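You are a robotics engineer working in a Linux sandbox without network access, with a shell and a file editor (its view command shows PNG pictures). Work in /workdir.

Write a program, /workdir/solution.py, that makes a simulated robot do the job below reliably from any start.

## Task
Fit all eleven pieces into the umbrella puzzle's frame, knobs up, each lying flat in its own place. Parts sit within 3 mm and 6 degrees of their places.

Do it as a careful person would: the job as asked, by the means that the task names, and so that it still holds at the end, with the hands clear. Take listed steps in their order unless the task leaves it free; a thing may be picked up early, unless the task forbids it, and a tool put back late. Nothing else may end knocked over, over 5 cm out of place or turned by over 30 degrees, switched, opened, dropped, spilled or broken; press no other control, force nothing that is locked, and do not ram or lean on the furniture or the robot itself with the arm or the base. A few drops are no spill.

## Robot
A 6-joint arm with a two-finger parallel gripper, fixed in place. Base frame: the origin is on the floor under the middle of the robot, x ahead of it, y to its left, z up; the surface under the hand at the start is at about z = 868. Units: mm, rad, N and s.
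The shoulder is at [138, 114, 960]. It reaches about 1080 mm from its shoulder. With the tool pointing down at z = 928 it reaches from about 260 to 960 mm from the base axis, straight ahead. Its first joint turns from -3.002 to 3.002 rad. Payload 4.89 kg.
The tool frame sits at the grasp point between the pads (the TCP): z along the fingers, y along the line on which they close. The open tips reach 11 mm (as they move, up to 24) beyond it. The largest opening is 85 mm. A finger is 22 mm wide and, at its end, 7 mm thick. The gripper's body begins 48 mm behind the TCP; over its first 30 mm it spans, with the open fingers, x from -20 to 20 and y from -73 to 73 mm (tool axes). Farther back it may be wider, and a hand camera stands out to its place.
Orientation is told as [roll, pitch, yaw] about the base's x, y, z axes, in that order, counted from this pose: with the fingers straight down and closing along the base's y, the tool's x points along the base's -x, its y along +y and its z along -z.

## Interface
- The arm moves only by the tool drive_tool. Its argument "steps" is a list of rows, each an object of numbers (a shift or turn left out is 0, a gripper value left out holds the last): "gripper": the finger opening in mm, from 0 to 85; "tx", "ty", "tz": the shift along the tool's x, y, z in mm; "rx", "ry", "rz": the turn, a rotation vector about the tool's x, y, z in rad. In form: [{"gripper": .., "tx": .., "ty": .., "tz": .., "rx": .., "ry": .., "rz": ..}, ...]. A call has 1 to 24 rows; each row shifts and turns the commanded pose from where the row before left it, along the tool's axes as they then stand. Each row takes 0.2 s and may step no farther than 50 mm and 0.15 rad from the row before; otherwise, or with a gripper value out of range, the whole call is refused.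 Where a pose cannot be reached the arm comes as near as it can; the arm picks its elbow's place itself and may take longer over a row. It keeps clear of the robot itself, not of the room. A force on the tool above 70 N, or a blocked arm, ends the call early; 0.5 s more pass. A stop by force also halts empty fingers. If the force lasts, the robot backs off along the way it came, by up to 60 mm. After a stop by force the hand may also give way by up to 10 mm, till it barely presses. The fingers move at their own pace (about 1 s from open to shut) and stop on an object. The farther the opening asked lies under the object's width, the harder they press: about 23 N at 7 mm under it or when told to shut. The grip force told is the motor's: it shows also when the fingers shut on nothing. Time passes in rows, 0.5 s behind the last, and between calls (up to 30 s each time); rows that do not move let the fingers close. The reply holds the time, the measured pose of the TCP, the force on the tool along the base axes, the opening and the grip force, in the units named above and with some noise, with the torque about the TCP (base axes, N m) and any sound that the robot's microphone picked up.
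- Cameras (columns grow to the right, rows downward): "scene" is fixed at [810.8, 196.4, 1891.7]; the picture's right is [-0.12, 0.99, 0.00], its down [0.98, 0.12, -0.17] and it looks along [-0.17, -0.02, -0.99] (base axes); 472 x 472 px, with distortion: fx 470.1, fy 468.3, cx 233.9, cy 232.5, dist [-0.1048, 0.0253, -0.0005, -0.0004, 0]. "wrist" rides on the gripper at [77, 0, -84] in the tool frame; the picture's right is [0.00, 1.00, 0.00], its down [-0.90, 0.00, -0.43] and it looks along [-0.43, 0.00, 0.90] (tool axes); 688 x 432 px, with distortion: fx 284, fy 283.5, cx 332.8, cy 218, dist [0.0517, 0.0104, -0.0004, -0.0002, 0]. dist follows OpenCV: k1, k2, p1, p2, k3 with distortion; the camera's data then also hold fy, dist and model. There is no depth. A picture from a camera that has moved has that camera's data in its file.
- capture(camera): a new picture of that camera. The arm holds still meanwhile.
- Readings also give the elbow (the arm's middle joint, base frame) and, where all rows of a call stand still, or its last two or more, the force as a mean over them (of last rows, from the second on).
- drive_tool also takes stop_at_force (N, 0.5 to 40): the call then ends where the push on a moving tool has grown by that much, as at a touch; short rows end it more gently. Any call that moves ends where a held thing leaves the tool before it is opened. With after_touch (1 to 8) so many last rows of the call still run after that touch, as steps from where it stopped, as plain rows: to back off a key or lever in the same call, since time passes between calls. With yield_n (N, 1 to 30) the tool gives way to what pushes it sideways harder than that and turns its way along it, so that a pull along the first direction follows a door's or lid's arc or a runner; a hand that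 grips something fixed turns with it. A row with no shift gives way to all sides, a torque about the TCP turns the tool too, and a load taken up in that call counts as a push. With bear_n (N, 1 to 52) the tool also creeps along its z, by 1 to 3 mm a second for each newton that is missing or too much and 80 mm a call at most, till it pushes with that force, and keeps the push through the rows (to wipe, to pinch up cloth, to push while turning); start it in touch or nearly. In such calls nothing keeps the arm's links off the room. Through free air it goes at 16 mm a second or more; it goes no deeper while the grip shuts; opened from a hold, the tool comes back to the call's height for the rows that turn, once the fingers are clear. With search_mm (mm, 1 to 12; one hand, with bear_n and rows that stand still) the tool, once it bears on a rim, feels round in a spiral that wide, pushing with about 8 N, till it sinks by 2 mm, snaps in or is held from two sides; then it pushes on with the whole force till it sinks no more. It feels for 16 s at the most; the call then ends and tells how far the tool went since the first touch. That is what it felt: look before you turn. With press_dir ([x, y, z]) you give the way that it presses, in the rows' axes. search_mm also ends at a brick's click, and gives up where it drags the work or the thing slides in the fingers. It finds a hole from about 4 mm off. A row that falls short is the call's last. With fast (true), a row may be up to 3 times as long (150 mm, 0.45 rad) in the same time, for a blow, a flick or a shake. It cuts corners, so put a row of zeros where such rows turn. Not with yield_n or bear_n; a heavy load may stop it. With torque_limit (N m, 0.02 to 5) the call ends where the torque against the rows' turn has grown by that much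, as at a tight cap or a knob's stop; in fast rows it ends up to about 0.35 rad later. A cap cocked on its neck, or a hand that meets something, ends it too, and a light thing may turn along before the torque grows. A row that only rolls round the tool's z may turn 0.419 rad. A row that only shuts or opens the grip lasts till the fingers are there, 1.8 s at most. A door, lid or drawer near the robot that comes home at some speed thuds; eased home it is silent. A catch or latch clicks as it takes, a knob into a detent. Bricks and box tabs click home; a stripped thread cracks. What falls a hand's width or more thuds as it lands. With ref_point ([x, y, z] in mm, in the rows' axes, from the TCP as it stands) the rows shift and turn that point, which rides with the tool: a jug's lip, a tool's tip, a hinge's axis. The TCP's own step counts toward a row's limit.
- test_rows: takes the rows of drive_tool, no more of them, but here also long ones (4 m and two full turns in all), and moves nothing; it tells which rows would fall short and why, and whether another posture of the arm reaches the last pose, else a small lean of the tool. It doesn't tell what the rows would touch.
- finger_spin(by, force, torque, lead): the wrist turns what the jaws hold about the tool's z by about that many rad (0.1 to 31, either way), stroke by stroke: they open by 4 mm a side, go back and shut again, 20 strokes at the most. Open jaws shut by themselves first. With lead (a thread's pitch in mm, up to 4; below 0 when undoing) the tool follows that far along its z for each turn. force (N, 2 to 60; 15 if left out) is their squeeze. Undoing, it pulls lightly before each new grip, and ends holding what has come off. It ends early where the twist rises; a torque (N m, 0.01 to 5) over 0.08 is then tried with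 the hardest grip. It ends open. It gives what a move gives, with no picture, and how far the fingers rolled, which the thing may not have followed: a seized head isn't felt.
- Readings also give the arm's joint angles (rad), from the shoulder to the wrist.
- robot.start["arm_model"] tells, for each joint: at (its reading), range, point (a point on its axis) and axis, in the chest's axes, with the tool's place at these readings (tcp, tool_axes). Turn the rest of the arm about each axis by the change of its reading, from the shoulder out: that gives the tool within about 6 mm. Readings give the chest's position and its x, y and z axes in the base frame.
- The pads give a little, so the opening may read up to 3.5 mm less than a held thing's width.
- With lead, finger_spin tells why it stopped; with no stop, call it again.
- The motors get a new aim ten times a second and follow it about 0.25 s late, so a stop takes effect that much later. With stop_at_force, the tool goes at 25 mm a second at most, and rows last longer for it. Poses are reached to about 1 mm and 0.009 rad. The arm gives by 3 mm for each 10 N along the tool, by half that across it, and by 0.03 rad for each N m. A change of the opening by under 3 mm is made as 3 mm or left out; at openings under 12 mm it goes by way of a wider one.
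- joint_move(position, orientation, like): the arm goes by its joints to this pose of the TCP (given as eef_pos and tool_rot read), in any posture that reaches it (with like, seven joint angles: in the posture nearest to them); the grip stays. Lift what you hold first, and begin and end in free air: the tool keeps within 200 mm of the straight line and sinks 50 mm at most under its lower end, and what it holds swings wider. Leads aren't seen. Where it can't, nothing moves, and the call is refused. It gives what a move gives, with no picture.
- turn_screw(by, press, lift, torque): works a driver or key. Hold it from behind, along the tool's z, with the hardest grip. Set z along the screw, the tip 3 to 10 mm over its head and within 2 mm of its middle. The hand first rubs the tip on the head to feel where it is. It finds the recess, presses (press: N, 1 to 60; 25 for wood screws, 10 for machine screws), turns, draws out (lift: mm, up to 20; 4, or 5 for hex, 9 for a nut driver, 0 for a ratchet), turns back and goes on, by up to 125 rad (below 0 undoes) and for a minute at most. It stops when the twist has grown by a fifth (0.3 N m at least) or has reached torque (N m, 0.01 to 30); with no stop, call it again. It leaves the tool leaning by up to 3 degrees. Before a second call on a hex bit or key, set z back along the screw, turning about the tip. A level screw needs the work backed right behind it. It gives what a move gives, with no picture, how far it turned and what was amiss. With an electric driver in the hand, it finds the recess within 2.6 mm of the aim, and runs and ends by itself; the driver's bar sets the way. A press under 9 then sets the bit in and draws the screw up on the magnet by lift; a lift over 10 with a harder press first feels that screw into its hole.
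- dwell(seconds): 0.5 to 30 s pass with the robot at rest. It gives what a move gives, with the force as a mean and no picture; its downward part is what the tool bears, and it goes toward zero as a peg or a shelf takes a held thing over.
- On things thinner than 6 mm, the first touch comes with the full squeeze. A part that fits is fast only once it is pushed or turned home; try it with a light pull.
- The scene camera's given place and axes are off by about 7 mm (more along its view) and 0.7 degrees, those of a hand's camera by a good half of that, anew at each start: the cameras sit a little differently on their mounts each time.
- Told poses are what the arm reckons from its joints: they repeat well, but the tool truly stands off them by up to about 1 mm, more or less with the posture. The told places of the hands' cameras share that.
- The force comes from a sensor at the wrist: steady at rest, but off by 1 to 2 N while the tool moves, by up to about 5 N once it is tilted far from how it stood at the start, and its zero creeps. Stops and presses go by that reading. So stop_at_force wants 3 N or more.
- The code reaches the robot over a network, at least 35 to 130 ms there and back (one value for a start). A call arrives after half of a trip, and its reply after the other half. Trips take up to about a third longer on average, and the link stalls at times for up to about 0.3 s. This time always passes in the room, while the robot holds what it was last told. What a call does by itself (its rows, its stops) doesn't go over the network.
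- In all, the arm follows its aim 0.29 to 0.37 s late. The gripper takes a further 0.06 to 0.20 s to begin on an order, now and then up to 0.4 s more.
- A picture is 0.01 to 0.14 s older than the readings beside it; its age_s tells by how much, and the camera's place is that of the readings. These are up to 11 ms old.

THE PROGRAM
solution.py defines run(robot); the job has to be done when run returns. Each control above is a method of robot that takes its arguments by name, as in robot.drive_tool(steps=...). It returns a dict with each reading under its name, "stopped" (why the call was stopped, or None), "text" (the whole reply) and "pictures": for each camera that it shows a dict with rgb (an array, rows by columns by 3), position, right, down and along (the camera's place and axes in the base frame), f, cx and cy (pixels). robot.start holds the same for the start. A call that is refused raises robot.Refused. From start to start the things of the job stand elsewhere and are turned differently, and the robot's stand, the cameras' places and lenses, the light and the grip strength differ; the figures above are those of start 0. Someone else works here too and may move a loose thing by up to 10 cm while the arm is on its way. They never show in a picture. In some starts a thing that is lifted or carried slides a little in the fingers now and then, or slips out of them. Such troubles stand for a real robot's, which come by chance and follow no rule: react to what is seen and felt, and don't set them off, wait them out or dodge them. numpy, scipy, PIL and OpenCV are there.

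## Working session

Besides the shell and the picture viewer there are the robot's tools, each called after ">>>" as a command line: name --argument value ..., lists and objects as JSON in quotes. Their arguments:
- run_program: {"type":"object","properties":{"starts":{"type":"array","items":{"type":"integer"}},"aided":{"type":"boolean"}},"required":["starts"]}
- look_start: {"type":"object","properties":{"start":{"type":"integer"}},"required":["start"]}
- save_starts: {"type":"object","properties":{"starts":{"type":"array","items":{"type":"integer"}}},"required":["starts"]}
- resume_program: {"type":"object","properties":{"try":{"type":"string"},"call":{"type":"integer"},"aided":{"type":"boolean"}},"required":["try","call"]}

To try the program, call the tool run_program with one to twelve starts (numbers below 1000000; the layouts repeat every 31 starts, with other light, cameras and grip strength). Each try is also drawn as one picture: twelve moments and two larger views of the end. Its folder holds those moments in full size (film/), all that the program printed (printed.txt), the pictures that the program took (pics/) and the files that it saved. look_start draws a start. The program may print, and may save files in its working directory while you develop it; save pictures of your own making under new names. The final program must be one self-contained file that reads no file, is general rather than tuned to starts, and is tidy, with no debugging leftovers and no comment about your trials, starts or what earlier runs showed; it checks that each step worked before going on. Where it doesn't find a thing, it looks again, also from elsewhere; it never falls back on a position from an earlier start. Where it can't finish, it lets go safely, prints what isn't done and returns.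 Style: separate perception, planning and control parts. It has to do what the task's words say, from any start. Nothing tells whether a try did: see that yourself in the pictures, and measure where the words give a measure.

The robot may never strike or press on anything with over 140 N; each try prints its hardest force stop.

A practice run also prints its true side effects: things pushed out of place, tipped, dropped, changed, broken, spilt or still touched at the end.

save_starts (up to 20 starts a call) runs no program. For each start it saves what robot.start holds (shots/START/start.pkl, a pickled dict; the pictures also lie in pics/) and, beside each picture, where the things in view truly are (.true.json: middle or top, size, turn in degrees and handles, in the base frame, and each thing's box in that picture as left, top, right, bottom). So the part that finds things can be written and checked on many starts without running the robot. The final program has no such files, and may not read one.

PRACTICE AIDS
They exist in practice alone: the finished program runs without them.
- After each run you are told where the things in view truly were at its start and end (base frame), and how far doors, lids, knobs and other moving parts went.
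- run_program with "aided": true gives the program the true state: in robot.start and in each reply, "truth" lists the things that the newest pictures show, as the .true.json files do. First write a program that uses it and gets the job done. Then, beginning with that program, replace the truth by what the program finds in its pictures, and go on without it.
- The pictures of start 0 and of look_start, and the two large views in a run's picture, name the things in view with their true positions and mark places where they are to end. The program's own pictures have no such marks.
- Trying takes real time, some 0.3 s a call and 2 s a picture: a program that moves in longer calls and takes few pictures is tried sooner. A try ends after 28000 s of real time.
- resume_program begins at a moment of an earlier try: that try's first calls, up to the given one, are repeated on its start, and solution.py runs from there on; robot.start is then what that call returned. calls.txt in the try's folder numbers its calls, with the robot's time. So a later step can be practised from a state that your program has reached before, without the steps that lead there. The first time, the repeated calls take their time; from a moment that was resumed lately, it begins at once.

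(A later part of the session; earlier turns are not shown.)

```bash
cd /workdir/dev; cat c_plan.py d_ctl.py
```

```text
# ================================================================== planning
#
# The hand is planned in stances (x, y, z, heading, lean): the place of the point between the
# pads that meets the knob, a turn about the vertical, and a lean about the level line on which
# the fingers close. A lean above zero brings the hand camera over the fingertips.

GRIP_DEPTH = 17.0               # from the TCP to the point that meets the knob
TIP_DEPTH = 24.2                # from the TCP to the ends of the nearly shut fingers
FINGER_HALF_WIDTH = 11.0
WIDE, NARROW = 26.0, 18.0       # openings: round a loose knob, and among others
CAMERA_PLACE = np.array([77.0, 0.0, -84.0])
PLUMB_LEAN = 0.27               # at this lean the camera sees straight down past the fingers
BEST_LEAN = 0.42
REGRIP_COST = 0.5
CARRY_HEIGHT = 66.0             # of a stance over the table: a held piece clears all knobs
HAND_BALLS = np.array([         # x, y, z and radius of balls that cover hand and camera
    (0, -22, -10, 20), (0, 22, -10, 20), (0, -42, -45, 28), (0, 42, -45, 28), (0, 0, -75, 45),
    (0, 0, -115, 45), (0, 0, -155, 45), (0, 0, -200, 45), (0, 0, -260, 50),
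    (82, 0, -92, 28), (-45, 0, -105, 28)], float)
POSTURES = np.array(list(itertools.product(np.radians(np.arange(-180, 180, 5)),
                                           np.arange(-0.42, 0.78, 0.07))))


class Setback(Exception):
    """A step did not work out."""


def wrap(angle):
    return (angle + np.pi) % (2 * np.pi) - np.pi


def tool_at(stances):
    stances = np.asarray(stances, float)
    heading, lean = stances[..., 3], stances[..., 4]
    y = np.stack([-np.sin(heading), np.cos(heading), 0 * heading], -1)
    z = -np.stack([np.cos(heading) * np.sin(lean), np.sin(heading) * np.sin(lean),
                   np.cos(lean)], -1)
    tools = np.zeros(stances.shape[:-1] + (4, 4))
    tools[..., :3, :] = np.stack([np.cross(y, z), y, z, stances[..., :3] - GRIP_DEPTH * z], -1)
    tools[..., 3, 3] = 1
    return tools


def stance_of(tool):
    heading = np.arctan2(-tool[0, 1], tool[1, 1])
    lean = np.arctan2(-tool[:2, 2] @ (np.cos(heading), np.sin(heading)), -tool[2, 2])
    return np.r_[put(tool, (0, 0, GRIP_DEPTH)), heading, lean]


def at_height(stances, z):
    stances = np.array(stances, float)
    stances[..., 2] = z
    return stances


def grip_stance(pose, heading, lean):
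    """The stance that holds a knob with the fingertips just clear of its piece; heading and
    lean count from the piece's own."""
    height = 2.5 + (TIP_DEPTH - GRIP_DEPTH) * np.cos(lean) + FINGER_HALF_WIDTH * abs(np.sin(lean))
    point = pose[:3, 3] + np.multiply.outer(height, pose[:3, 2])
    heading = heading + yaw_of(pose)
    lean = lean + np.arctan2(pose[:2, 2] @ (np.cos(heading), np.sin(heading)), pose[2, 2])
    return np.concatenate([point, np.stack([heading, lean], -1)], -1)


def finger_gap(points, opening):
    """The distance of points, given in the tool's axes, from the fingers."""
    x, y, z = np.abs(points[..., 0]), np.abs(points[..., 1]) - opening / 2, points[..., 2]
    thickness = np.interp(TIP_DEPTH - z, [0, 8, 36, 60], [8, 15, 16, 34])
    sides = np.stack([x - FINGER_HALF_WIDTH, np.maximum(-y, y - thickness), z - TIP_DEPTH], -1)
    return np.linalg.norm(np.maximum(sides, 0), axis=-1)


def in_tool_axes(tools, points):
    return np.einsum("npi,nij->npj", points[None] - tools[:, None, :3, 3], tools[:, :3, :3])


def clutter_of(frame, knobs):
    """Balls (x, y, z, radius) that stand for the frame's edge and the knobs at some poses."""
    edge = put(frame, trace(rectangle(*FRAME_HALF), 5.0)[0], -2.0)
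    axes = [put(pose, (0, 0, z)) for pose in knobs for z in (4, 10, 15, 17.5)]
    return np.c_[np.vstack([edge, *axes]), [2.0] * len(edge) + [KNOB_RADIUS] * len(axes)]


def clutter_gap(stances, clutter, opening):
    """For each stance, the least distance between the fingers and the clutter."""
    points = in_tool_axes(tool_at(stances), clutter[:, :3])
    return (finger_gap(points, opening) - clutter[:, 3]).min(1)


def blindness(piece, headings, leans):
    """For each grasp, how poorly the outline that the fingers leave in sight fixes a piece."""
    local = in_tool_axes(tool_at(grip_stance(np.eye(4), headings, leans)),
                         put(np.eye(4), piece.points))
    seen = np.all([finger_gap(local + share * (CAMERA_PLACE - local), 2 * KNOB_RADIUS) > 1.5
                   for share in np.arange(0.04, 0.5, 0.04)], 0)
    (x, y), (nx, ny) = piece.points.T, piece.normals.T
    slopes = np.stack([nx, ny, (x * ny - y * nx) / piece.radius], 1)
    information = np.einsum("np,pi,pj->nij", seen, slopes, slopes) + 0.05 * np.eye(3)
    return np.sqrt(np.trace(np.linalg.inv(information), axis1=1, axis2=2))


class Arm:
    """The arm's measures, and its elbow-up posture for poses of the tool."""

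    def __init__(self, start):
        model = start["arm_model"]
        point, axis = np.array(model["point"]), np.array(model["axis"])
        self.foot = np.array(start["chest position"]) + point[0]
        self.upper = np.linalg.norm(np.cross(point[3] - point[1], axis[1]))
        self.fore = np.linalg.norm(np.cross(point[4] - point[3], axis[1]))
        self.fore_aside, self.wrist_aside = (point[4:6] - point[0]) @ axis[1]
        self.link = abs((point[6] - point[5]) @ axis[5])
        self.hand = (np.array(model["tcp"]) - point[5]) @ axis[6]
        self.roll_limit = min(np.abs(model["range"][6]))

    def posture(self, tools):
        """The joints' places from elbow to hand, the hand's roll, and the slack (in mm or
        hundredths of a rad) that is left to the nearest limit."""
        x, z = tools[:, :3, 0], tools[:, :3, 2]
        wrist = tools[:, :3, 3] - self.hand * z - self.foot
        radius = np.maximum(np.hypot(wrist[:, 0], wrist[:, 1]), abs(self.wrist_aside))
        pan = np.arctan2(wrist[:, 1], wrist[:, 0]) - np.arcsin(self.wrist_aside / radius)
        ahead = np.stack([np.cos(pan), np.sin(pan), 0 * pan], 1)
        aside = np.cross((0, 0, 1), ahead)
        link = unit(np.cross(z, aside))
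        knuckle = wrist - self.link * link
        out, up = (knuckle * ahead).sum(1), knuckle[:, 2]
        span = np.hypot(out, up)
        spread = (self.upper ** 2 + span ** 2 - self.fore ** 2) / (2 * self.upper * span)
        rise = np.arctan2(up, out) + np.arccos(np.clip(spread, -1, 1))
        elbow = (self.upper * (np.cos(rise)[:, None] * ahead + np.outer(np.sin(rise), (0, 0, 1)))
                 + self.fore_aside * aside)
        roll = np.arctan2(-(x * np.cross(z, link)).sum(1), -(x * link).sum(1))
        slack = np.min([self.upper + self.fore - 5 - span, out - 190,
                        100 * (self.roll_limit - 0.04 - np.abs(roll)),
                        100 * (0.88 - np.abs((z * aside).sum(1)))], 0)
        chain = [elbow, knuckle + (self.fore_aside - self.wrist_aside) * aside, knuckle, wrist]
        return np.stack(chain, 1) + self.foot, roll, slack


class Planner:
    """Chooses stances and routes that the arm reaches clear of wall, box and table."""

    def __init__(self, arm, back):
        self.arm = arm
        self.back = back            # on the table's back edge, x towards the wall
        self.box = None             # until it is found, the box may stand anywhere

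    @property
    def table_z(self):
        return self.back[2, 3]

    @property
    def carry_z(self):
        return self.table_z + CARRY_HEIGHT

    def box_gap(self, points):
        above = points[..., 2] - self.table_z - BOX_HEIGHT
        if self.box is None:
            return above
        beside = np.abs(put(np.linalg.inv(self.box), points)[..., :2]) - BOX_FLAPS
        return np.hypot(np.linalg.norm(np.maximum(beside, 0), axis=-1), np.maximum(above, 0))

    def on_table(self, points):
        depth = -put(np.linalg.inv(self.back), points)[..., 0]
        return (depth > 8) & (depth < TABLE_DEPTH) & (self.box_gap(points) > 0)

    def check(self, stances):
        """For each stance the margin, below zero where it is ruled out, and the hand's roll."""
        tools = tool_at(stances)
        chain, roll, slack = self.arm.posture(tools)
        hand = np.einsum("nij,bj->nbi", tools[:, :3, :3], HAND_BALLS[:, :3]) + tools[:, None, :3, 3]
        links = [chain[:, k] + share * (chain[:, k + 1] - chain[:, k]) for k, shares in
                 enumerate([(0.6, 0.7, 0.8, 0.9), (-0.15, 0.2, 0.5, 0.8), (-0.2, 0.2, 0.6, 1)])
                 for share in shares]
        balls = np.concatenate([hand, np.stack(links, 1)], 1)
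        radii = np.r_[HAND_BALLS[:, 3], [46] * len(links)]
        wall = -put(np.linalg.inv(self.back), balls)[..., 0]
        room = (np.minimum(wall, self.box_gap(balls)) - radii).min(1) - 8
        over_table = (balls[:, 2:, 2] - radii[2:]).min(1) - self.table_z - 12
        return np.min([slack, room, 3 * over_table], 0), roll

    def strain(self, stances):
        """A cost for working at stances and rising from them; endless where that cannot be."""
        low, roll = self.check(stances)
        high, high_roll = self.check(at_height(stances, np.maximum(stances[:, 2], self.carry_z)))
        margin = np.where(np.abs(roll - high_roll) < 1, np.minimum(low, high), -1)
        return np.where(margin > 2, 1.5 * np.exp(-np.maximum(margin, 0) / 8), np.inf)

    def grip_cost(self, pose, clutter):
        """For each of the postures, the cost of gripping so a piece that lies at a pose."""
        stances = grip_stance(pose, *POSTURES.T)
        gap = clutter_gap(stances, clutter, NARROW)
        askew = tool_at(stances)[:, :3, 1] @ pose[:3, 2]
        return (self.strain(stances) + np.where(gap > 0.8, 1.5 * np.exp(-gap / 2), np.inf)
                + 60 * askew ** 2)

    def seat_cost(self, piece, seat, clutter):
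        """For each of the postures, the cost of holding a piece so at its seat."""
        headings, leans = POSTURES.T
        return (self.grip_cost(seat, clutter) + blindness(piece, headings, leans)
                + 4 * (leans - BEST_LEAN) ** 2)

    def transfer(self, piece, pose, seat, clutter, spots):
        """The grasp for a piece; and, where no one grasp serves well both there and at its
        seat, a pose at one of the spots where it is to be gripped afresh."""
        first, last = self.grip_cost(pose, clutter), self.seat_cost(piece, seat, clutter)
        options = [((first + last).min(), np.argmin(first + last), None)]
        if options[0][0] > first.min() + last.min() + REGRIP_COST:
            first = first + (POSTURES[:, 1] - BEST_LEAN) ** 2
            for rest, bother in self.rests(pose, spots[:3]):
                there = self.grip_cost(rest, clutter)
                cost = (first + there).min() + (there + last).min() + bother + REGRIP_COST
                options.append((cost, np.argmin(first + there), rest))
        cost, best, rest = min(options, key=lambda option: option[0])
        if not np.isfinite(cost):
            raise Setback("no grasp reaches it")
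        return POSTURES[best], rest

    def free_spots(self, piece, frame, taken, ground):
        """Places with room for a piece, the handiest first, amid points known to be table."""
        depth, along = np.meshgrid(np.arange(90, TABLE_DEPTH - piece.radius - 15, 20),
                                   np.arange(-320, 321, 20))
        spots = put(self.back, np.stack([-depth.ravel(), along.ravel()], 1), THICKNESS)
        spots = spots[Delaunay(ground).find_simplex(spots[:, :2]) >= 0]
        beside = np.abs(put(np.linalg.inv(frame), spots)[:, :2]) - FRAME_HALF
        gaps = [np.linalg.norm(np.maximum(beside, 0), axis=1), self.box_gap(spots) - 30]
        gaps += [cKDTree(put(pose, other.points)).query(spots)[0] for other, pose in taken]
        gap = np.min(gaps, 0) - piece.radius
        reach = np.linalg.norm(spots[:, :2] - self.arm.foot[:2], axis=1)
        cost = (np.maximum(np.abs(reach - 620) - 80, 0) + np.maximum(280 - gaps[1], 0)
                + 0.5 * gaps[0] + 6 * np.maximum(25 - gap, 0))
        return [spots[k] for k in np.argsort(cost) if gap[k] > 4]

    @staticmethod
    def rests(pose, spots):
        """Poses at some spots to which a piece may be taken from a pose, each with a cost."""
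        return [(flat(*spot, yaw_of(pose) + swing), 0.01 * rank + 0.05 * abs(swing))
                for rank, spot in enumerate(spots)
                for swing in np.radians(np.arange(-180, 180, 20))]

    def rest_for(self, tool, hold, spots):
        """A pose at one of the spots where a piece, held as it is, can be put down."""
        rests = self.rests(tool @ hold, spots[:40])
        if rests:
            stances = np.array([stance_of(rest @ np.linalg.inv(hold)) for rest, _ in rests])
            cost = self.strain(stances) + [bother for _, bother in rests]
            if np.isfinite(cost.min()):
                return rests[np.argmin(cost)][0]
        raise Setback("there is no room to put it down")

    def viewpoint(self, start, target, distance, heading=None, lean=PLUMB_LEAN, unlike=None):
        """A stance, near the given heading and lean, that shows a target clear of the fingers;
        if so asked, from another direction than the camera pose unlike."""
        heading, firmness = (start[3], 0.0) if heading is None else (heading, 0.6)
        swings, leans, asides = np.array(list(itertools.product(
            np.radians(np.arange(-180, 180, 10)), np.arange(-0.5, 1.0, 0.07),
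            (0,) if unlike is None else (-0.6, 0, 0.6)))).T
        stances = np.c_[np.zeros((len(leans), 3)), heading + swings, leans]
        tools = tool_at(stances)
        rays = unit(tools[:, :3, :3] @ (-np.sin(PLUMB_LEAN), 0, np.cos(PLUMB_LEAN))
                    + tools[:, :3, 1] * asides[:, None])
        stances[:, :3] = target - distance * rays - tools[:, :3] @ np.r_[CAMERA_PLACE, 1]
        stances[:, 2] = np.maximum(stances[:, 2], self.carry_z)
        rolls = self.arm.posture(tool_at(np.vstack([start, stances])))[1]
        cost = (self.strain(stances) + firmness * np.abs(swings) + np.abs(leans - lean)
                + 0.15 * np.abs(rolls[1:] - rolls[0]))
        if unlike is not None:
            parallax = np.linalg.norm(rays - unit(target - unlike[:3, 3]), axis=1)
            cost += 4 * np.maximum(0.5 - parallax, 0)
        if not np.isfinite(cost.min()):
            raise Setback("no stance shows that place")
        return stances[np.argmin(cost)]

    def route(self, start, goal):
        """Closely spaced stances from one stance to another, by way of a third if need be."""
        least = min(self.check(np.array([start, goal]))[0].min() - 1, 0)
        for corners in self.route_options(start, goal):
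            path = np.vstack([np.linspace(a, b, 2 + int(max(
                np.linalg.norm((b - a)[:3]) / 32, np.linalg.norm((b - a)[3:]) / 0.13)))[1:]
                for a, b in zip(corners, corners[1:])])
            margin, roll = self.check(np.vstack([start, path]))
            if margin.min() >= least and np.abs(np.diff(roll)).max() < 1:
                return path
        raise Setback("no clear route")

    def route_options(self, start, goal):
        swing = wrap(goal[3] - start[3])
        goals = [np.r_[goal[:3], start[3] + way, goal[4]]
                 for way in (swing, swing - np.copysign(2 * np.pi, swing))]
        yield from ([start, end] for end in goals)
        middle = (start + goal)[:2] / 2
        bearing = np.arctan2(*(middle - self.arm.foot[:2])[::-1])
        hubs = [self.arm.foot[:2] + reach * np.array([np.cos(angle), np.sin(angle)])
                for reach in (480, 560, 640, 720, 800)
                for angle in bearing + np.arange(-0.6, 0.61, 0.15)]
        hubs.sort(key=lambda xy: np.linalg.norm(xy - start[:2]) + np.linalg.norm(xy - goal[:2]))
        top = max(start[2], goal[2])
        for z, hub, end in itertools.product((top, self.carry_z + 120, self.carry_z + 260),
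                                             hubs, goals):
            yield [start, np.r_[hub, z, (start[3:] + end[3:]) / 2], end]
            leans = (start[4], end[4]) if z == top else (PLUMB_LEAN, PLUMB_LEAN)
            yield [start, np.r_[hub, z, start[3], leans[0]], np.r_[hub, z, end[3], leans[1]], end]


def best_seat(piece, neighbours):
    """The pose in the frame's axes with the most play for a piece, and that play, given the
    poses of the pieces that lie in its pocket already."""
    points, normals = [], []
    for index, other in enumerate(PIECES):
        if other.pocket == piece.pocket:
            points.append(FRAME_POINTS[FRAME_OWNER == index])
            normals.append(FRAME_NORMALS[FRAME_OWNER == index])
            if other is not piece:
                pose = neighbours.get(other, other.seat)
                spare = 0 if other in neighbours else 0.15
                points.append(put(pose, other.points + spare * other.normals)[:, :2])
                normals.append(other.normals @ pose[:2, :2].T)
    points, normals = np.vstack(points), np.vstack(normals)
    nearest = cKDTree(points).query(piece.points + piece.seat[:2, 3])[1]
    facing = (normals[nearest] * piece.normals).sum(1) < -0.98
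    nearest = nearest[facing]

    def pose_at(v):
        return piece.seat @ flat(v[0], v[1], 0, v[2] / piece.radius)

    def gaps(v):
        own = put(pose_at(v), piece.points[facing])[:, :2]
        return ((own - points[nearest]) * normals[nearest]).sum(1)

    found = optimize.minimize(lambda v: np.logaddexp.reduce(-gaps(v) / 0.08), np.zeros(3)).x
    return pose_at(found), gaps(found).min()


def work_order(frame, foot):
    """Shared pockets first, each from its far end, so that the hand leans over empty seats."""
    order = []
    for _, group in itertools.groupby(PIECES, lambda piece: piece.pocket):
        group = list(group)
        first, last = (apart(frame @ piece.seat, shift(*foot)) for piece in (group[0], group[-1]))
        order += group if first > last else group[::-1]
    return order
# ================================================================== control

ROWS_PER_CALL = 24
ROW_KEYS = ("tx", "ty", "tz", "rx", "ry", "rz")
LEAST_TURN = np.radians(0.5)    # the arm moves by whole millimetres and by this angle


class Hand:
    """Moves the arm and keeps its newest readings."""

    def __init__(self, robot):
        self.robot = robot
        self.reading = robot.start
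        self.mount = np.eye(4)      # of the camera, from its told place
        self.bias = np.zeros(3)     # of the readings, against the camera's told places
        self.pairs = []             # poses of tool and camera, as told together

    @property
    def tool(self):
        roll, pitch, yaw = self.reading["tool_rot"]
        return (shift(*self.bias + self.reading["eef_pos"]) @ turn(z=yaw) @ turn(y=pitch)
                @ turn(x=roll) @ turn(y=np.pi))

    @property
    def stance(self):
        return stance_of(self.tool)

    @property
    def opening(self):
        return self.reading["grip_width"]

    def look(self):
        picture = self.robot.capture(camera="wrist")["pictures"]["wrist"]
        told = camera_pose(picture)
        self.pairs.append((shift(*-self.bias) @ self.tool, told))
        self.bias, camera = reconcile(self.pairs)
        return View(picture, self.mount, told @ np.linalg.inv(camera), self.opening)

    def send(self, rows, **options):
        try:
            self.reading = self.robot.drive_tool(steps=rows, **options)
        except self.robot.Refused as refusal:
            raise Setback(f"a move was refused: {refusal}") from refusal
        return not self.reading["stopped"]

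    def grip(self, opening):
        self.send([{"gripper": opening}, {"tx": 0.0}])

    def follow(self, tools, settle=0, **options):
        """Go through poses of the tool; False if the arm was stopped on the way."""
        rows, reached = [], self.tool
        for tool in tools:
            step = offset(reached, tool)
            step[:3] = step[:3].round(1)
            reached = reached @ nudge(step)
            rows.append(dict(zip(ROW_KEYS, step.tolist())))
        rows += [{"tx": 0.0}] * settle
        return all(self.send(rows[k:k + ROWS_PER_CALL], **options)
                   for k in range(0, len(rows), ROWS_PER_CALL))

    def slide(self, goal, step=25.0, settle=0, **options):
        """Go straight to a pose of the tool; False if the arm was stopped on the way."""
        start = self.tool
        way = offset(start, goal)
        count = 1 + int(max(np.linalg.norm(way[:3]) / step, np.linalg.norm(way[3:]) / 0.1))
        return self.follow([start @ nudge(way * (k + 1) / count) for k in range(count)],
                           settle, **options)

    def lower(self, goal):
        """Go to a pose of the tool near other things, ready to stop at a touch."""
        if not self.slide(goal, 3.5, 1, stop_at_force=5.0):
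            raise Setback("the hand met something on its way down")

    def feel_down(self, distance):
        """Sink slowly; True if something was touched."""
        return not self.slide(shift(z=-distance) @ self.tool, 0.6, stop_at_force=3.0)

    def rise(self, z):
        short = z - self.stance[2]
        if short > 2:
            heights = [h for h in (3, 8, *range(20, int(short), 25)) if h < short] + [short]
            if not self.follow([shift(z=h) @ self.tool for h in heights], 1):
                raise Setback("the hand could not rise")

    def trim(self, pose, goal, radius):
        """Take the small step that best brings a held thing from a pose to a level goal; False
        if none is worth while. Slight tilts make up the fractions of a millimetre."""
        axes = flat(*self.tool[:3, 3], self.stance[3])
        pose, goal = np.linalg.inv(axes) @ pose, np.linalg.inv(axes) @ goal
        needed = Rotation.from_matrix(goal[:3, :3] @ pose[:3, :3].T).as_rotvec()

        def misfit(step):
            error = offset(goal, step @ pose)
            return np.linalg.norm(error * (1, 1, 0.1, 10, 10, 0.7 * radius))

        steps = []
        for more in itertools.product((-1, 0, 1), repeat=3):
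            turned = turn(*LEAST_TURN * (np.round(needed / LEAST_TURN) + more))
            steps.append(shift(*np.round((goal - turned @ pose)[:3, 3])) @ turned)
        step = min(steps, key=misfit)
        if misfit(step) > misfit(np.eye(4)) - 0.08:
            return False
        if not self.slide(axes @ step @ np.linalg.inv(axes) @ self.tool, settle=1):
            raise Setback("the hand was stopped while lining up")
        return True


def reconcile(pairs):
    """From (tool, camera) poses: the level shift that makes the tool's agree with the camera's,
    and the camera's pose on the tool."""
    tools, cameras = np.array(pairs).swapaxes(0, 1)
    slopes = np.concatenate([tools[:, :3, :3], np.tile(np.eye(3), (len(tools), 1, 1))], 2)
    slopes = np.vstack([*slopes, np.diag([0, 0, 0, 0.2, 0.2, 20])])
    gaps = np.r_[(cameras - tools)[:, :3, 3].ravel(), np.zeros(6)]
    found = np.linalg.lstsq(slopes, gaps, rcond=None)[0]
    turned = Rotation.from_matrix((np.linalg.inv(tools) @ cameras)[:, :3, :3]).mean()
    return found[3:], nudge(np.r_[found[:3], turned.as_rotvec()])
```

```bash
cd /workdir/dev; cat e_job.py z_dbg.py rp.py build.py
```

```text
# ================================================================== the job

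HOVER = 3.0                     # of a piece's underside over the frame before it goes in
SECOND_TRIES = [(0, 0), (0.35, 0), (-0.2, 0.3), (-0.2, -0.3)]
SWEEP = [(450, 250), (450, 0), (450, -250), (280, -280), (110, -240), (110, 0), (110, 240),
         (280, 280)]            # places on the table: from the wall, and along it from the frame
GOES_PER_PIECE = 6
ROUNDS = 3


class Job:
    """What is known of the table, and the steps of the work."""

    def __init__(self, robot):
        self.robot = robot
        self.hand = Hand(robot)
        self.arm = Arm(robot.start)
        self.planner = None
        self.frame = None
        self.wood = None            # the table's chroma in the hand camera
        self.ground = []            # points (x, y) where things have lain on the table
        self.loose = {}             # piece: where it was last seen
        self.seated = {}            # piece: its pose in the frame's axes
        self.trail = {piece: [] for piece in PIECES}    # places where it may have been left
        self.held = None            # the piece in the fingers,
        self.hold = None            # its pose in the tool's axes,
        self.first_hold = None      # and that pose when it was gripped

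    # ---------------------------------------------------------------- moving about

    def travel(self, stance):
        self.hand.rise(self.planner.carry_z)
        arrived = self.hand.follow(tool_at(self.planner.route(self.hand.stance, stance)), 2)
        if not arrived or np.linalg.norm(self.hand.stance[:3] - stance[:3]) > 8:
            raise Setback("the arm fell short on its way")

    def look_at(self, target, distance, **wishes):
        self.travel(self.planner.viewpoint(self.hand.stance, target, distance, **wishes))
        return self.hand.look()

    def look_twice(self, target, distance, **wishes):
        first = self.look_at(target, distance, **wishes)
        return [first, self.look_at(target, distance, unlike=first.pose, **wishes)]

    def scene_view(self):
        return View(self.robot.capture(camera="scene")["pictures"]["scene"])

    def others(self, piece):
        """The (piece, pose) pairs of all known pieces but one."""
        poses = {**self.loose, **{other: self.frame @ pose for other, pose in self.seated.items()}}
        return [(other, pose) for other, pose in poses.items() if other is not piece]

    def knobs(self, piece):
        return [pose for _, pose in self.others(piece)]

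    def spots(self, piece):
        return self.planner.free_spots(piece, self.frame, self.others(piece), self.ground)

    # ---------------------------------------------------------------- getting to know the table

    def survey(self):
        """Find the frame, the wall and the box, and learn how the hand camera sits."""
        self.hand.rise(TABLE_Z + BOX_HEIGHT + 70)
        self.hand.grip(WIDE)
        scene, seen = self.first_sight()
        self.frame = rough = levelled(seen, TABLE_Z + FRAME_HEIGHT)
        scene.pin(shift(*seen[:3, 3]), shift(*rough[:3, 3]))
        self.planner = Planner(self.arm, find_table_edge(scene, rough))
        box_views = self.seek_box()
        self.seek_frame()
        self.calibrate_hand()
        if apart(rough, self.frame) < 30:
            scene.pin(shift(*rough[:3, 3]), shift(*self.frame[:3, 3]))
        self.planner.back = find_table_edge(scene, self.frame)
        for view in box_views:
            view.remount(self.hand.mount)
        self.note_box(box_views, self.planner.box[:2, 3])
        self.ground += list(put(self.frame, rectangle(*FRAME_HALF))[:, :2])

    def first_sight(self):
        """The scene camera's view and the frame in it; the arm draws aside if it is hidden."""
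        top = TABLE_Z + FRAME_HEIGHT
        start = self.hand.tool
        outward = (start[:3, 3] - self.arm.foot) * (1, 1, 0)
        for swing in (None, 0.0, 0.6, -0.6):
            if swing is not None:
                self.hand.slide(shift(*put(turn(z=swing), 400 * unit(outward)) - outward) @ start)
            scene = self.scene_view()
            middle = put(scene.pose, (0, 0, (top - scene.pose[2, 3]) / scene.pose[2, 2]))
            fit = find_frame(scene, middle, 700, top)
            if merit_of(fit) > 0.8:
                return scene, fit.pose
        raise Setback("the frame is not to be seen")

    def seek_box(self):
        """Look at the table's ends for the box; the views that show it."""
        back = self.planner.back
        for along in (-480, 480, -600, 600, -360, 360):
            target = put(back, (-TABLE_DEPTH / 2, along, BOX_HEIGHT))
            with contextlib.suppress(Setback):
                views = self.look_twice(target, 480, lean=0.9,
                                        heading=yaw_of(back) - np.copysign(2.0, along))
                if self.note_box(views, target):
                    return views
        raise Setback("the box beside the work is not to be seen")

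    def note_box(self, views, middle):
        fit = find_box(views, middle, self.planner.table_z)
        if merit_of(fit) > 0.6:
            self.planner.box = levelled(fit.pose, self.planner.table_z)
        return merit_of(fit) > 0.6

    def seek_frame(self):
        """Find the frame from well above where it last was."""
        view, top = None, self.planner.table_z + FRAME_HEIGHT
        for distance in (380, 320, 450):
            view = self.look_at(self.frame[:3, 3], distance, unlike=view and view.pose)
            fit = find_frame(view, self.frame[:2, 3], 320, top, self.seated, self.in_hand(view))
            if merit_of(fit) > 0.7:
                self.frame = levelled(fit.pose, top)
                return
        raise Setback("the frame is not to be seen")

    def calibrate_hand(self):
        postures = [(2.5, 0.25), (1.3, 0.55), (0.0, -0.15), (-1.5, 0.15), (-2.6, 0.6)]
        for way in (1, -1, 1):
            bearing = np.arctan2(*(self.frame[:2, 3] - self.arm.foot[:2])[::-1])
            views = [self.look_at(self.frame[:3, 3], 230, heading=bearing + swing, lean=lean)
                     for swing, lean in postures[::way]]
            fits = [fit_frame(view, self.frame, (12, 6, 3, 1.5),
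                              spread=(20, 20, 6, 0.02, 0.02, 0.2)) for view in views]
            if min(fit.support for fit in fits) > 0.8:
                mount, frame, error = calibrate(views, [fit.pose for fit in fits], self.frame)
                if error < 0.4:
                    self.hand.mount, self.frame = mount, frame
                    self.wood = table_chroma(views, frame)
                    return
            self.seek_frame()
        raise Setback("the hand camera's views of the frame do not agree")

    # ---------------------------------------------------------------- finding pieces

    def sweep_places(self):
        return [put(self.planner.back, (-depth, along, 0)) for depth, along in SWEEP]

    def sweep(self):
        """Look the table over until every piece has been seen."""
        for target in self.sweep_places():
            missing = [piece for piece in PIECES if piece not in self.loose]
            if missing:
                with contextlib.suppress(Setback):
                    view = self.look_at(target, 290, heading=yaw_of(self.planner.back))
                    self.note_lying(view, target, missing)

    def note_lying(self, view, middle, pieces):
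        """Note those of some pieces that a view shows lying flat on the table."""
        chart = Chart(view, middle, 240, self.planner.table_z + THICKNESS, 2.0)
        for piece in pieces:
            fit = find_piece(view, chart, piece, self.wood)
            if merit_of(fit) > 0.8:
                self.loose[piece] = levelled(fit.pose, chart.z)
                self.ground.append(fit.pose[:2, 3])

    def glimpses(self, view, middle, half, piece, wood, count):
        """Rough poses at which a view shows a piece's paint on the table, bar known pieces."""
        alike = [(other, pose) for other, pose in self.others(piece)
                 if tint_match(piece, other.tint) > 0]
        chart = Chart(view, middle, half, self.planner.table_z + 2 * THICKNESS, 2.5,
                      view.without(bodies=alike))
        chart.valid &= self.planner.on_table(put(np.eye(4), chart.xy, chart.z))
        return sightings([chart], piece, wood, count, any_yaw=True)

    def search_places(self, piece):
        yield from self.trail[piece][::-1]
        scene = self.scene_view()
        wood = table_chroma([scene], self.frame)
        for pose in self.glimpses(scene, self.frame[:2, 3], 550, piece, wood, 3):
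            yield pose[:3, 3]
        yield self.frame[:3, 3]
        yield from self.sweep_places()

    def search(self, piece):
        """Find a piece that is not where it was, however it lies."""
        if self.hand.opening < WIDE - 2:
            self.hand.grip(WIDE)
        for target in self.search_places(piece):
            with contextlib.suppress(Setback):
                view = self.look_at(target, 290)
                for guess in self.glimpses(view, target, 200, piece, self.wood, 2):
                    if self.examine(piece, guess):
                        return
        raise Setback("it is not to be seen")

    def examine(self, piece, guess):
        """Look closely from two sides; False if the piece is not there."""
        views = self.look_twice(guess[:3, 3], 175)
        if apart(guess, self.frame @ piece.seat) < 10:
            self.pin_to_frame(views)
        return self.note(piece, guess, views)

    def pin_to_frame(self, views):
        for view in views:
            view.pin(self.frame_in(view), self.frame)

    def note(self, piece, guess, views):
        """Measure a piece in two views and note it as seated or loose; False if not seen."""
        knobs = self.knobs(piece)
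        fit = locate_piece(views, piece, guess, self.planner.table_z, self.wood, knobs)
        self.loose.pop(piece, None)
        self.seated.pop(piece, None)
        if merit_of(fit) < 0.7:
            return False
        local = np.linalg.inv(self.frame) @ fit.pose
        if lies_in_seat(piece, local):
            fit = fit_piece(views, piece, self.frame @ levelled(local, 0), self.wood, (1.5, 1.5),
                            IN_PLACE, knobs)
            self.seated[piece] = levelled(np.linalg.inv(self.frame) @ fit.pose, 0)
        else:
            self.loose[piece] = settled(piece, fit.pose, self.planner.table_z)
        return True

    # ---------------------------------------------------------------- keeping track

    def in_hand(self, view):
        return [(self.held, view.tool @ self.hold)] if self.held else []

    def frame_in(self, view):
        """The frame's pose as a view shows it."""
        guess = levelled(self.frame, self.planner.table_z + FRAME_HEIGHT)
        fit = fit_frame(view, guess, seated=self.seated, loose=self.in_hand(view))
        if fit.support < 0.7:
            self.seek_frame()
            raise Setback("the frame was not where it had been")
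        return fit.pose

    def check_grip(self):
        if abs(self.hand.opening - 2 * KNOB_RADIUS) > 3.5:
            raise Setback("the knob is not between the fingers")

    def track(self):
        """Measure the held piece and the frame in one picture; the piece's pose."""
        self.check_grip()
        view = self.hand.look()
        fit = fit_piece([view], self.held, view.tool @ self.hold, self.wood, spread=IN_PLACE)
        self.hold = np.linalg.inv(view.tool) @ fit.pose
        self.frame = self.frame_in(view)
        if fit.support < 0.55 or np.linalg.norm((self.hold - self.first_hold)[:3, 3]) > 0.9:
            raise Setback("it has shifted in the fingers")
        return fit.pose

    # ---------------------------------------------------------------- handling a piece

    def pick(self, piece, grasp, clutter):
        pose = self.loose.pop(piece)
        self.trail[piece] = [pose[:3, 3]]
        stance = grip_stance(pose, *grasp)
        opening = WIDE if clutter_gap(stance[None], clutter, WIDE)[0] > 2 else NARROW
        self.travel(at_height(stance, max(self.planner.carry_z, stance[2] + 35)))
        if abs(self.hand.opening - opening) > 2:
            self.hand.grip(opening)
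        fit = fit_piece([self.hand.look()], piece, pose, self.wood, (6, 3, 1.5),
                        (20, 20, *IN_PLACE[2:]), self.knobs(piece))
        if fit.support < 0.7:
            raise Setback("it is not where it was")
        self.hand.lower(tool_at(grip_stance(fit.pose, *grasp)))
        self.hand.grip(0.0)
        self.check_grip()
        self.held, self.hold = piece, np.linalg.inv(self.hand.tool) @ fit.pose
        self.hold[1, 3] = 0
        view = self.hand.look()
        fit = fit_piece([view], piece, view.tool @ self.hold, self.wood, spread=IN_PLACE)
        if fit.support < 0.6:
            self.held = None
            raise Setback("it does not sit in the fingers as it should")
        self.first_hold = self.hold = np.linalg.inv(view.tool) @ fit.pose

    def carry_over(self, pose):
        trail = self.trail[self.held]
        self.hand.rise(self.planner.carry_z)
        self.check_grip()
        trail += [pose[:3, 3], (trail[-1] + pose[:3, 3]) / 2]
        self.travel(at_height(stance_of(pose @ np.linalg.inv(self.hold)), self.planner.carry_z))
        self.check_grip()
        trail[:] = [pose[:3, 3]]

    def release(self):
        self.held = None
        if self.hand.opening < NARROW - 2:
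            self.hand.grip(NARROW)
        self.hand.rise(self.planner.carry_z)

    def set_down(self, rest):
        self.carry_over(rest)
        self.hand.slide(shift(z=8) @ rest @ np.linalg.inv(self.hold), 3.5, stop_at_force=4.0)
        self.hand.feel_down(self.hand.stance[2] - stance_of(rest @ np.linalg.inv(self.hold))[2] + 3)
        self.loose[self.held] = levelled(self.hand.tool @ self.hold, rest[2, 3])
        self.release()

    def insert(self):
        """Line the held piece up over its seat and lower it until it lies on the pocket's floor."""
        piece, lift = self.held, shift(z=THICKNESS + HOVER)
        seat = best_seat(piece, self.seated)[0]
        self.carry_over(self.frame @ seat)
        self.track()
        self.hand.lower(lift @ self.frame @ seat @ np.linalg.inv(self.hold))
        for aside in [(0, 0)] + SECOND_TRIES:
            for _ in range(6):
                pose = self.track()
                if not self.hand.trim(pose, lift @ self.frame @ shift(*aside) @ seat, piece.radius):
                    break
            self.hand.feel_down(THICKNESS + HOVER + 3)
            height = (np.linalg.inv(self.frame) @ self.hand.tool @ self.hold)[2, 3]
            if height < 2.5:
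                return
            self.hand.rise(self.hand.stance[2] + max(THICKNESS + HOVER - height, HOVER))
        raise Setback("it does not go in")

    def fit_in(self, piece):
        """One go at bringing a piece from wherever it is into its seat, or to a handier place."""
        if piece not in self.loose:
            self.search(piece)
        if piece in self.seated:
            return
        clutter = clutter_of(self.frame, self.knobs(piece))
        grasp, rest = self.planner.transfer(piece, self.loose[piece], self.frame @ piece.seat,
                                            clutter, self.spots(piece))
        self.pick(piece, grasp, clutter)
        if rest is not None:
            self.set_down(rest)
            return
        self.insert()
        self.release()
        self.examine(piece, self.frame @ piece.seat)
        if piece not in self.seated:
            raise Setback("it does not lie flat in its seat")

    def let_go(self):
        """Put down what is held, on a free place if that can be done, and draw back."""
        if self.held and self.hand.opening > 3:
            try:
                self.set_down(self.planner.rest_for(self.hand.tool, self.hold,
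                                                    self.spots(self.held)))
            except Setback:
                if self.held and self.hand.opening > 3:
                    self.hand.feel_down(self.hand.stance[2] - self.planner.table_z)
        self.release()

    # ---------------------------------------------------------------- the whole

    def work_on(self, piece):
        for _ in range(GOES_PER_PIECE):
            if piece in self.seated:
                return
            try:
                self.fit_in(piece)
            except Setback as setback:
                print(f"{piece.name}: {setback}")
                self.let_go()

    def inspect(self):
        """Check once more that the seated pieces lie flat in their seats."""
        self.seek_frame()
        views = self.look_twice(self.frame[:3, 3], 240)
        self.pin_to_frame(views)
        for piece in list(self.seated):
            self.note(piece, self.frame @ piece.seat, views)
            if piece not in self.seated:
                self.examine(piece, self.frame @ piece.seat)

    def do(self):
        self.survey()
        self.sweep()
        for _ in range(ROUNDS):
            for piece in work_order(self.frame, self.arm.foot):
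                self.work_on(piece)
            try:
                self.inspect()
            except Setback as setback:
                print(f"last check: {setback}")
                continue
            if len(self.seated) == len(PIECES):
                break
        self.travel(self.planner.viewpoint(self.hand.stance, self.frame[:3, 3], 380))


def run(robot):
    job = Job(robot)
    try:
        job.do()
    except Setback as setback:
        print(f"Stopped: {setback}.")
    left = [piece.name for piece in PIECES if piece not in job.seated]
    print(f"Not in the frame: {', '.join(left)}." if left else "All eleven pieces lie in place.")
import pickle as _pk, time as _time, traceback as _tb
np.set_printoptions(suppress=True,linewidth=200,precision=2)
_LOG=[];_T=[]
def _say(*a): _T.append('%3d '%len(_LOG)+' '.join(str(x) for x in a))
def _f(v): return '['+' '.join('%.2f'%x for x in v)+']'
def _o(a,b): return _f(offset(a,b)*[1,1,1,57.3,57.3,57.3])
def _p(P): return 'None' if P is None else '(%.1f %.1f %.1f y%.1f t%.1f)'%(*P[:3,3],np.degrees(yaw_of(P)),np.degrees(tilt_of(P)))
class _Rec:
    def __init__(s,r): s._r=r; s.start=r.start; s.Refused=r.Refused
    def __getattr__(s,n):
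        f=getattr(s._r,n)
        def g(**k):
            r=f(**k); q=dict(r); q['pictures']={c:{a:b for a,b in p.items() if a!='rgb'} for c,p in (r.get('pictures') or {}).items()}
            j=_J[0]; st=None
            if n=='capture': st=dict(tool=j.hand.tool,opening=j.hand.opening,mount=j.hand.mount,frame=j.frame,wood=j.wood,held=j.held and j.held.name,hold=None if j.hold is None else j.hold.copy(),loose={p.name:v for p,v in j.loose.items()},seated={p.name:v for p,v in j.seated.items()},back=j.planner and j.planner.back,box=j.planner and j.planner.box)
            _LOG.append((n,k,q,st))
            for l in r['text'].split('\n'):
                if 'sound' in l or 'thud' in l or 'heard' in l: _say('SOUND',l)
            if r['stopped'] and 'as was asked' not in r['stopped']: _say('STOP',r['stopped'])
            return r
        return g
_J=[None]
def _wrap(o,n,after=None,before=None):
    f=o[n] if isinstance(o,dict) else getattr(o,n,None)
    if f is None: return
    def g(*a,**k):
        if before: before(*a,**k)
        r=f(*a,**k)
        if after: after(r,*a,**k)
        return r
    if isinstance(o,dict): o[n]=g
    else: setattr(o,n,g)
_G=globals();_Q=[0]
def _q(d): _Q[0]+=d
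_wrap(Job,'__init__',lambda r,s,*a:_J.__setitem__(0,s))
_wrap(_G,'fit_piece',lambda r,v,p,g,*a,**k:_Q[0] or _say('  fit',p.name,'%.2f %.2f'%r[1:3],_o(g,r.pose)))
_wrap(_G,'fit_frame',lambda r,v,g,*a,**k:_Q[0] or _say('  fitframe %.2f %.2f'%r[1:3],_o(g,r.pose)))
_wrap(_G,'find_piece',lambda r,v,c,p,*a,**k:(_q(-1),r.support>.5 and _say('  find',p.name,'%.2f %.2f'%r[1:3],_p(r.pose))),lambda *a,**k:_q(1))
_wrap(_G,'find_frame',lambda r,*a,**k:(_q(-1),_say('  findframe %.2f %.2f'%r[1:3],_p(r.pose))),lambda *a,**k:_q(1))
_wrap(_G,'find_box',lambda r,*a:_say('BOX',_p(r[0]),'%.2f %.2f'%r[1:3]))
_wrap(_G,'find_table_edge',lambda r,*a:_say('WALL',_p(r)))
_wrap(_G,'calibrate',lambda r,v,*a:_say('CAL',len(v),_o(np.eye(4),r[0]),_p(r[1]),'%.2f'%r[2]))
_wrap(_G,'best_seat',lambda r,p,*a:_say('  seat',_o(p.seat,r[0]),'play %.2f'%r[1]))
_wrap(Job,'pick',None,lambda s,p,g,*a:_say('PICK',p.name,_f(g[:3]),'t',s.hand.reading['time_s']))
_wrap(Job,'set_down',None,lambda s,*a:_say('SETDOWN'))
_wrap(Job,'insert',None,lambda s,*a:_say('  hold',_f(s.hold[:3,3]),'w',s.hand.opening))
_wrap(Hand,'trim',lambda r,s,p,g,*a:_say('  trim',r,_o(g,p)))
_wrap(_G,'locate_piece',lambda r,v,p,g,*a,**k:(_q(-1),_say('  LOCATE',p.name,'%.2f %.2f'%r[1:3],r.pose is not None and _o(g,r.pose),_p(r.pose))),lambda *a,**k:_q(1))
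_wrap(Job,'note',lambda r,s,p,*a:p in s.seated and _say('  SEATED',p.name,_o(p.seat,s.seated[p])))
_wrap(Job,'search',None,lambda s,p:_say('SEARCH',p.name))
_wrap(Hand,'feel_down',lambda r,s,*a,**k:_say('  FEEL',r,_J[0].held and _o(_J[0].frame@_J[0].held.seat,s.tool@_J[0].hold),s.reading['ft_force']))
_si=Setback.__init__
Setback.__init__=lambda s,*a:(_say('SETBACK',*a),_si(s,*a))[1]
_run=run
def run(robot):
    t=_time.time()
    try: _run(_Rec(robot))
    except Exception: print(_tb.format_exc()[-900:])
    _say('END real',round(_time.time()-t),'cpu',round(_time.process_time()))
    open('trace.txt','w').write('\n'.join(_T)+'\n'); _pk.dump((robot.start,_LOG),open('log.pkl','wb'))
from sol import *
import pickle,glob,json
from PIL import Image
np.set_printoptions(suppress=True,linewidth=200,precision=2)
PN={p.name:p for p in PIECES}
class Run:
    def __init__(s,n):
        s.d=glob.glob('/workdir/runs/%03d_*'%n)[0]
        s.start,s.log=pickle.load(open(s.d+'/log.pkl','rb'))
        s.files=sorted(f for f in glob.glob(s.d+'/pics/*.png') if '/000_' not in f)
        s.caps=[i for i,l in enumerate(s.log) if l[0]=='capture']
    def view(s,i,mount=None):
        """i = number shown in trace (count of calls incl. this capture)"""
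        k=max(j for j,c in enumerate(s.caps) if c<i); n,kw,r,st=s.log[s.caps[k]]
        cam=kw['camera']; p=dict(r['pictures'][cam]); p['rgb']=np.array(Image.open(s.files[k]).convert('RGB'))
        v=View(p) if cam=='scene' else View(p,st['mount'] if mount is None else mount,st['tool'],st['opening'])
        v.rgb=p['rgb']; v.st=st; return v
def draw(v,items,Z=4,box=None,mask=None):
    pts=[v.project(P) for P,c in items]
    if box is None:
        a=pts[0].min(0)-15;b=pts[0].max(0)+15
        box=np.clip(np.r_[a,b],0,[v.rgb.shape[1],v.rgb.shape[0]]*2).astype(int)
    x0,y0,x1,y1=box
    im=cv2.resize(v.rgb[y0:y1,x0:x1],None,fx=Z,fy=Z,interpolation=cv2.INTER_CUBIC)
    m=cv2.resize((v.free if mask is None else mask)[y0:y1,x0:x1],None,fx=Z,fy=Z,interpolation=cv2.INTER_NEAREST)
    im[cv2.morphologyEx(m,cv2.MORPH_GRADIENT,np.ones((2,2)))>0]=(255,0,255)
    for q,(P,c) in zip(pts,items):
        for x,y in (q-(x0,y0)+.5)*Z-.5: cv2.circle(im,(int(round(x)),int(round(y))),1 if Z>2 else 0,c,-1)
    return im
def mosaic(ims,cols,f='/tmp/m.png'):
    h=max(i.shape[0] for i in ims);w=max(i.shape[1] for i in ims)
    M=np.zeros((h*((len(ims)+cols-1)//cols),w*cols,3),np.uint8)
    for k,i in enumerate(ims): M[k//cols*h:k//cols*h+i.shape[0],k%cols*w:k%cols*w+i.shape[1]]=i
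    Image.fromarray(M).save(f)
def o(a,b): return offset(a,b)*[1,1,1,57.3,57.3,57.3]
import sys,os
os.chdir('/workdir/dev')
s='\n\n'.join(open(f).read().rstrip()+'\n' for f in ('a_head.py','b_see.py','c_plan.py','d_ctl.py','e_job.py') if os.path.exists(f))
open('sol.py','w').write(s)
if 'dbg' in sys.argv: s+='\n\n'+open('z_dbg.py').read()
for a in sys.argv[1:]:
    if a.endswith('.py'): s+='\n\n'+open(a).read()
if len(sys.argv)>1: open('../solution.py','w').write(s)
```

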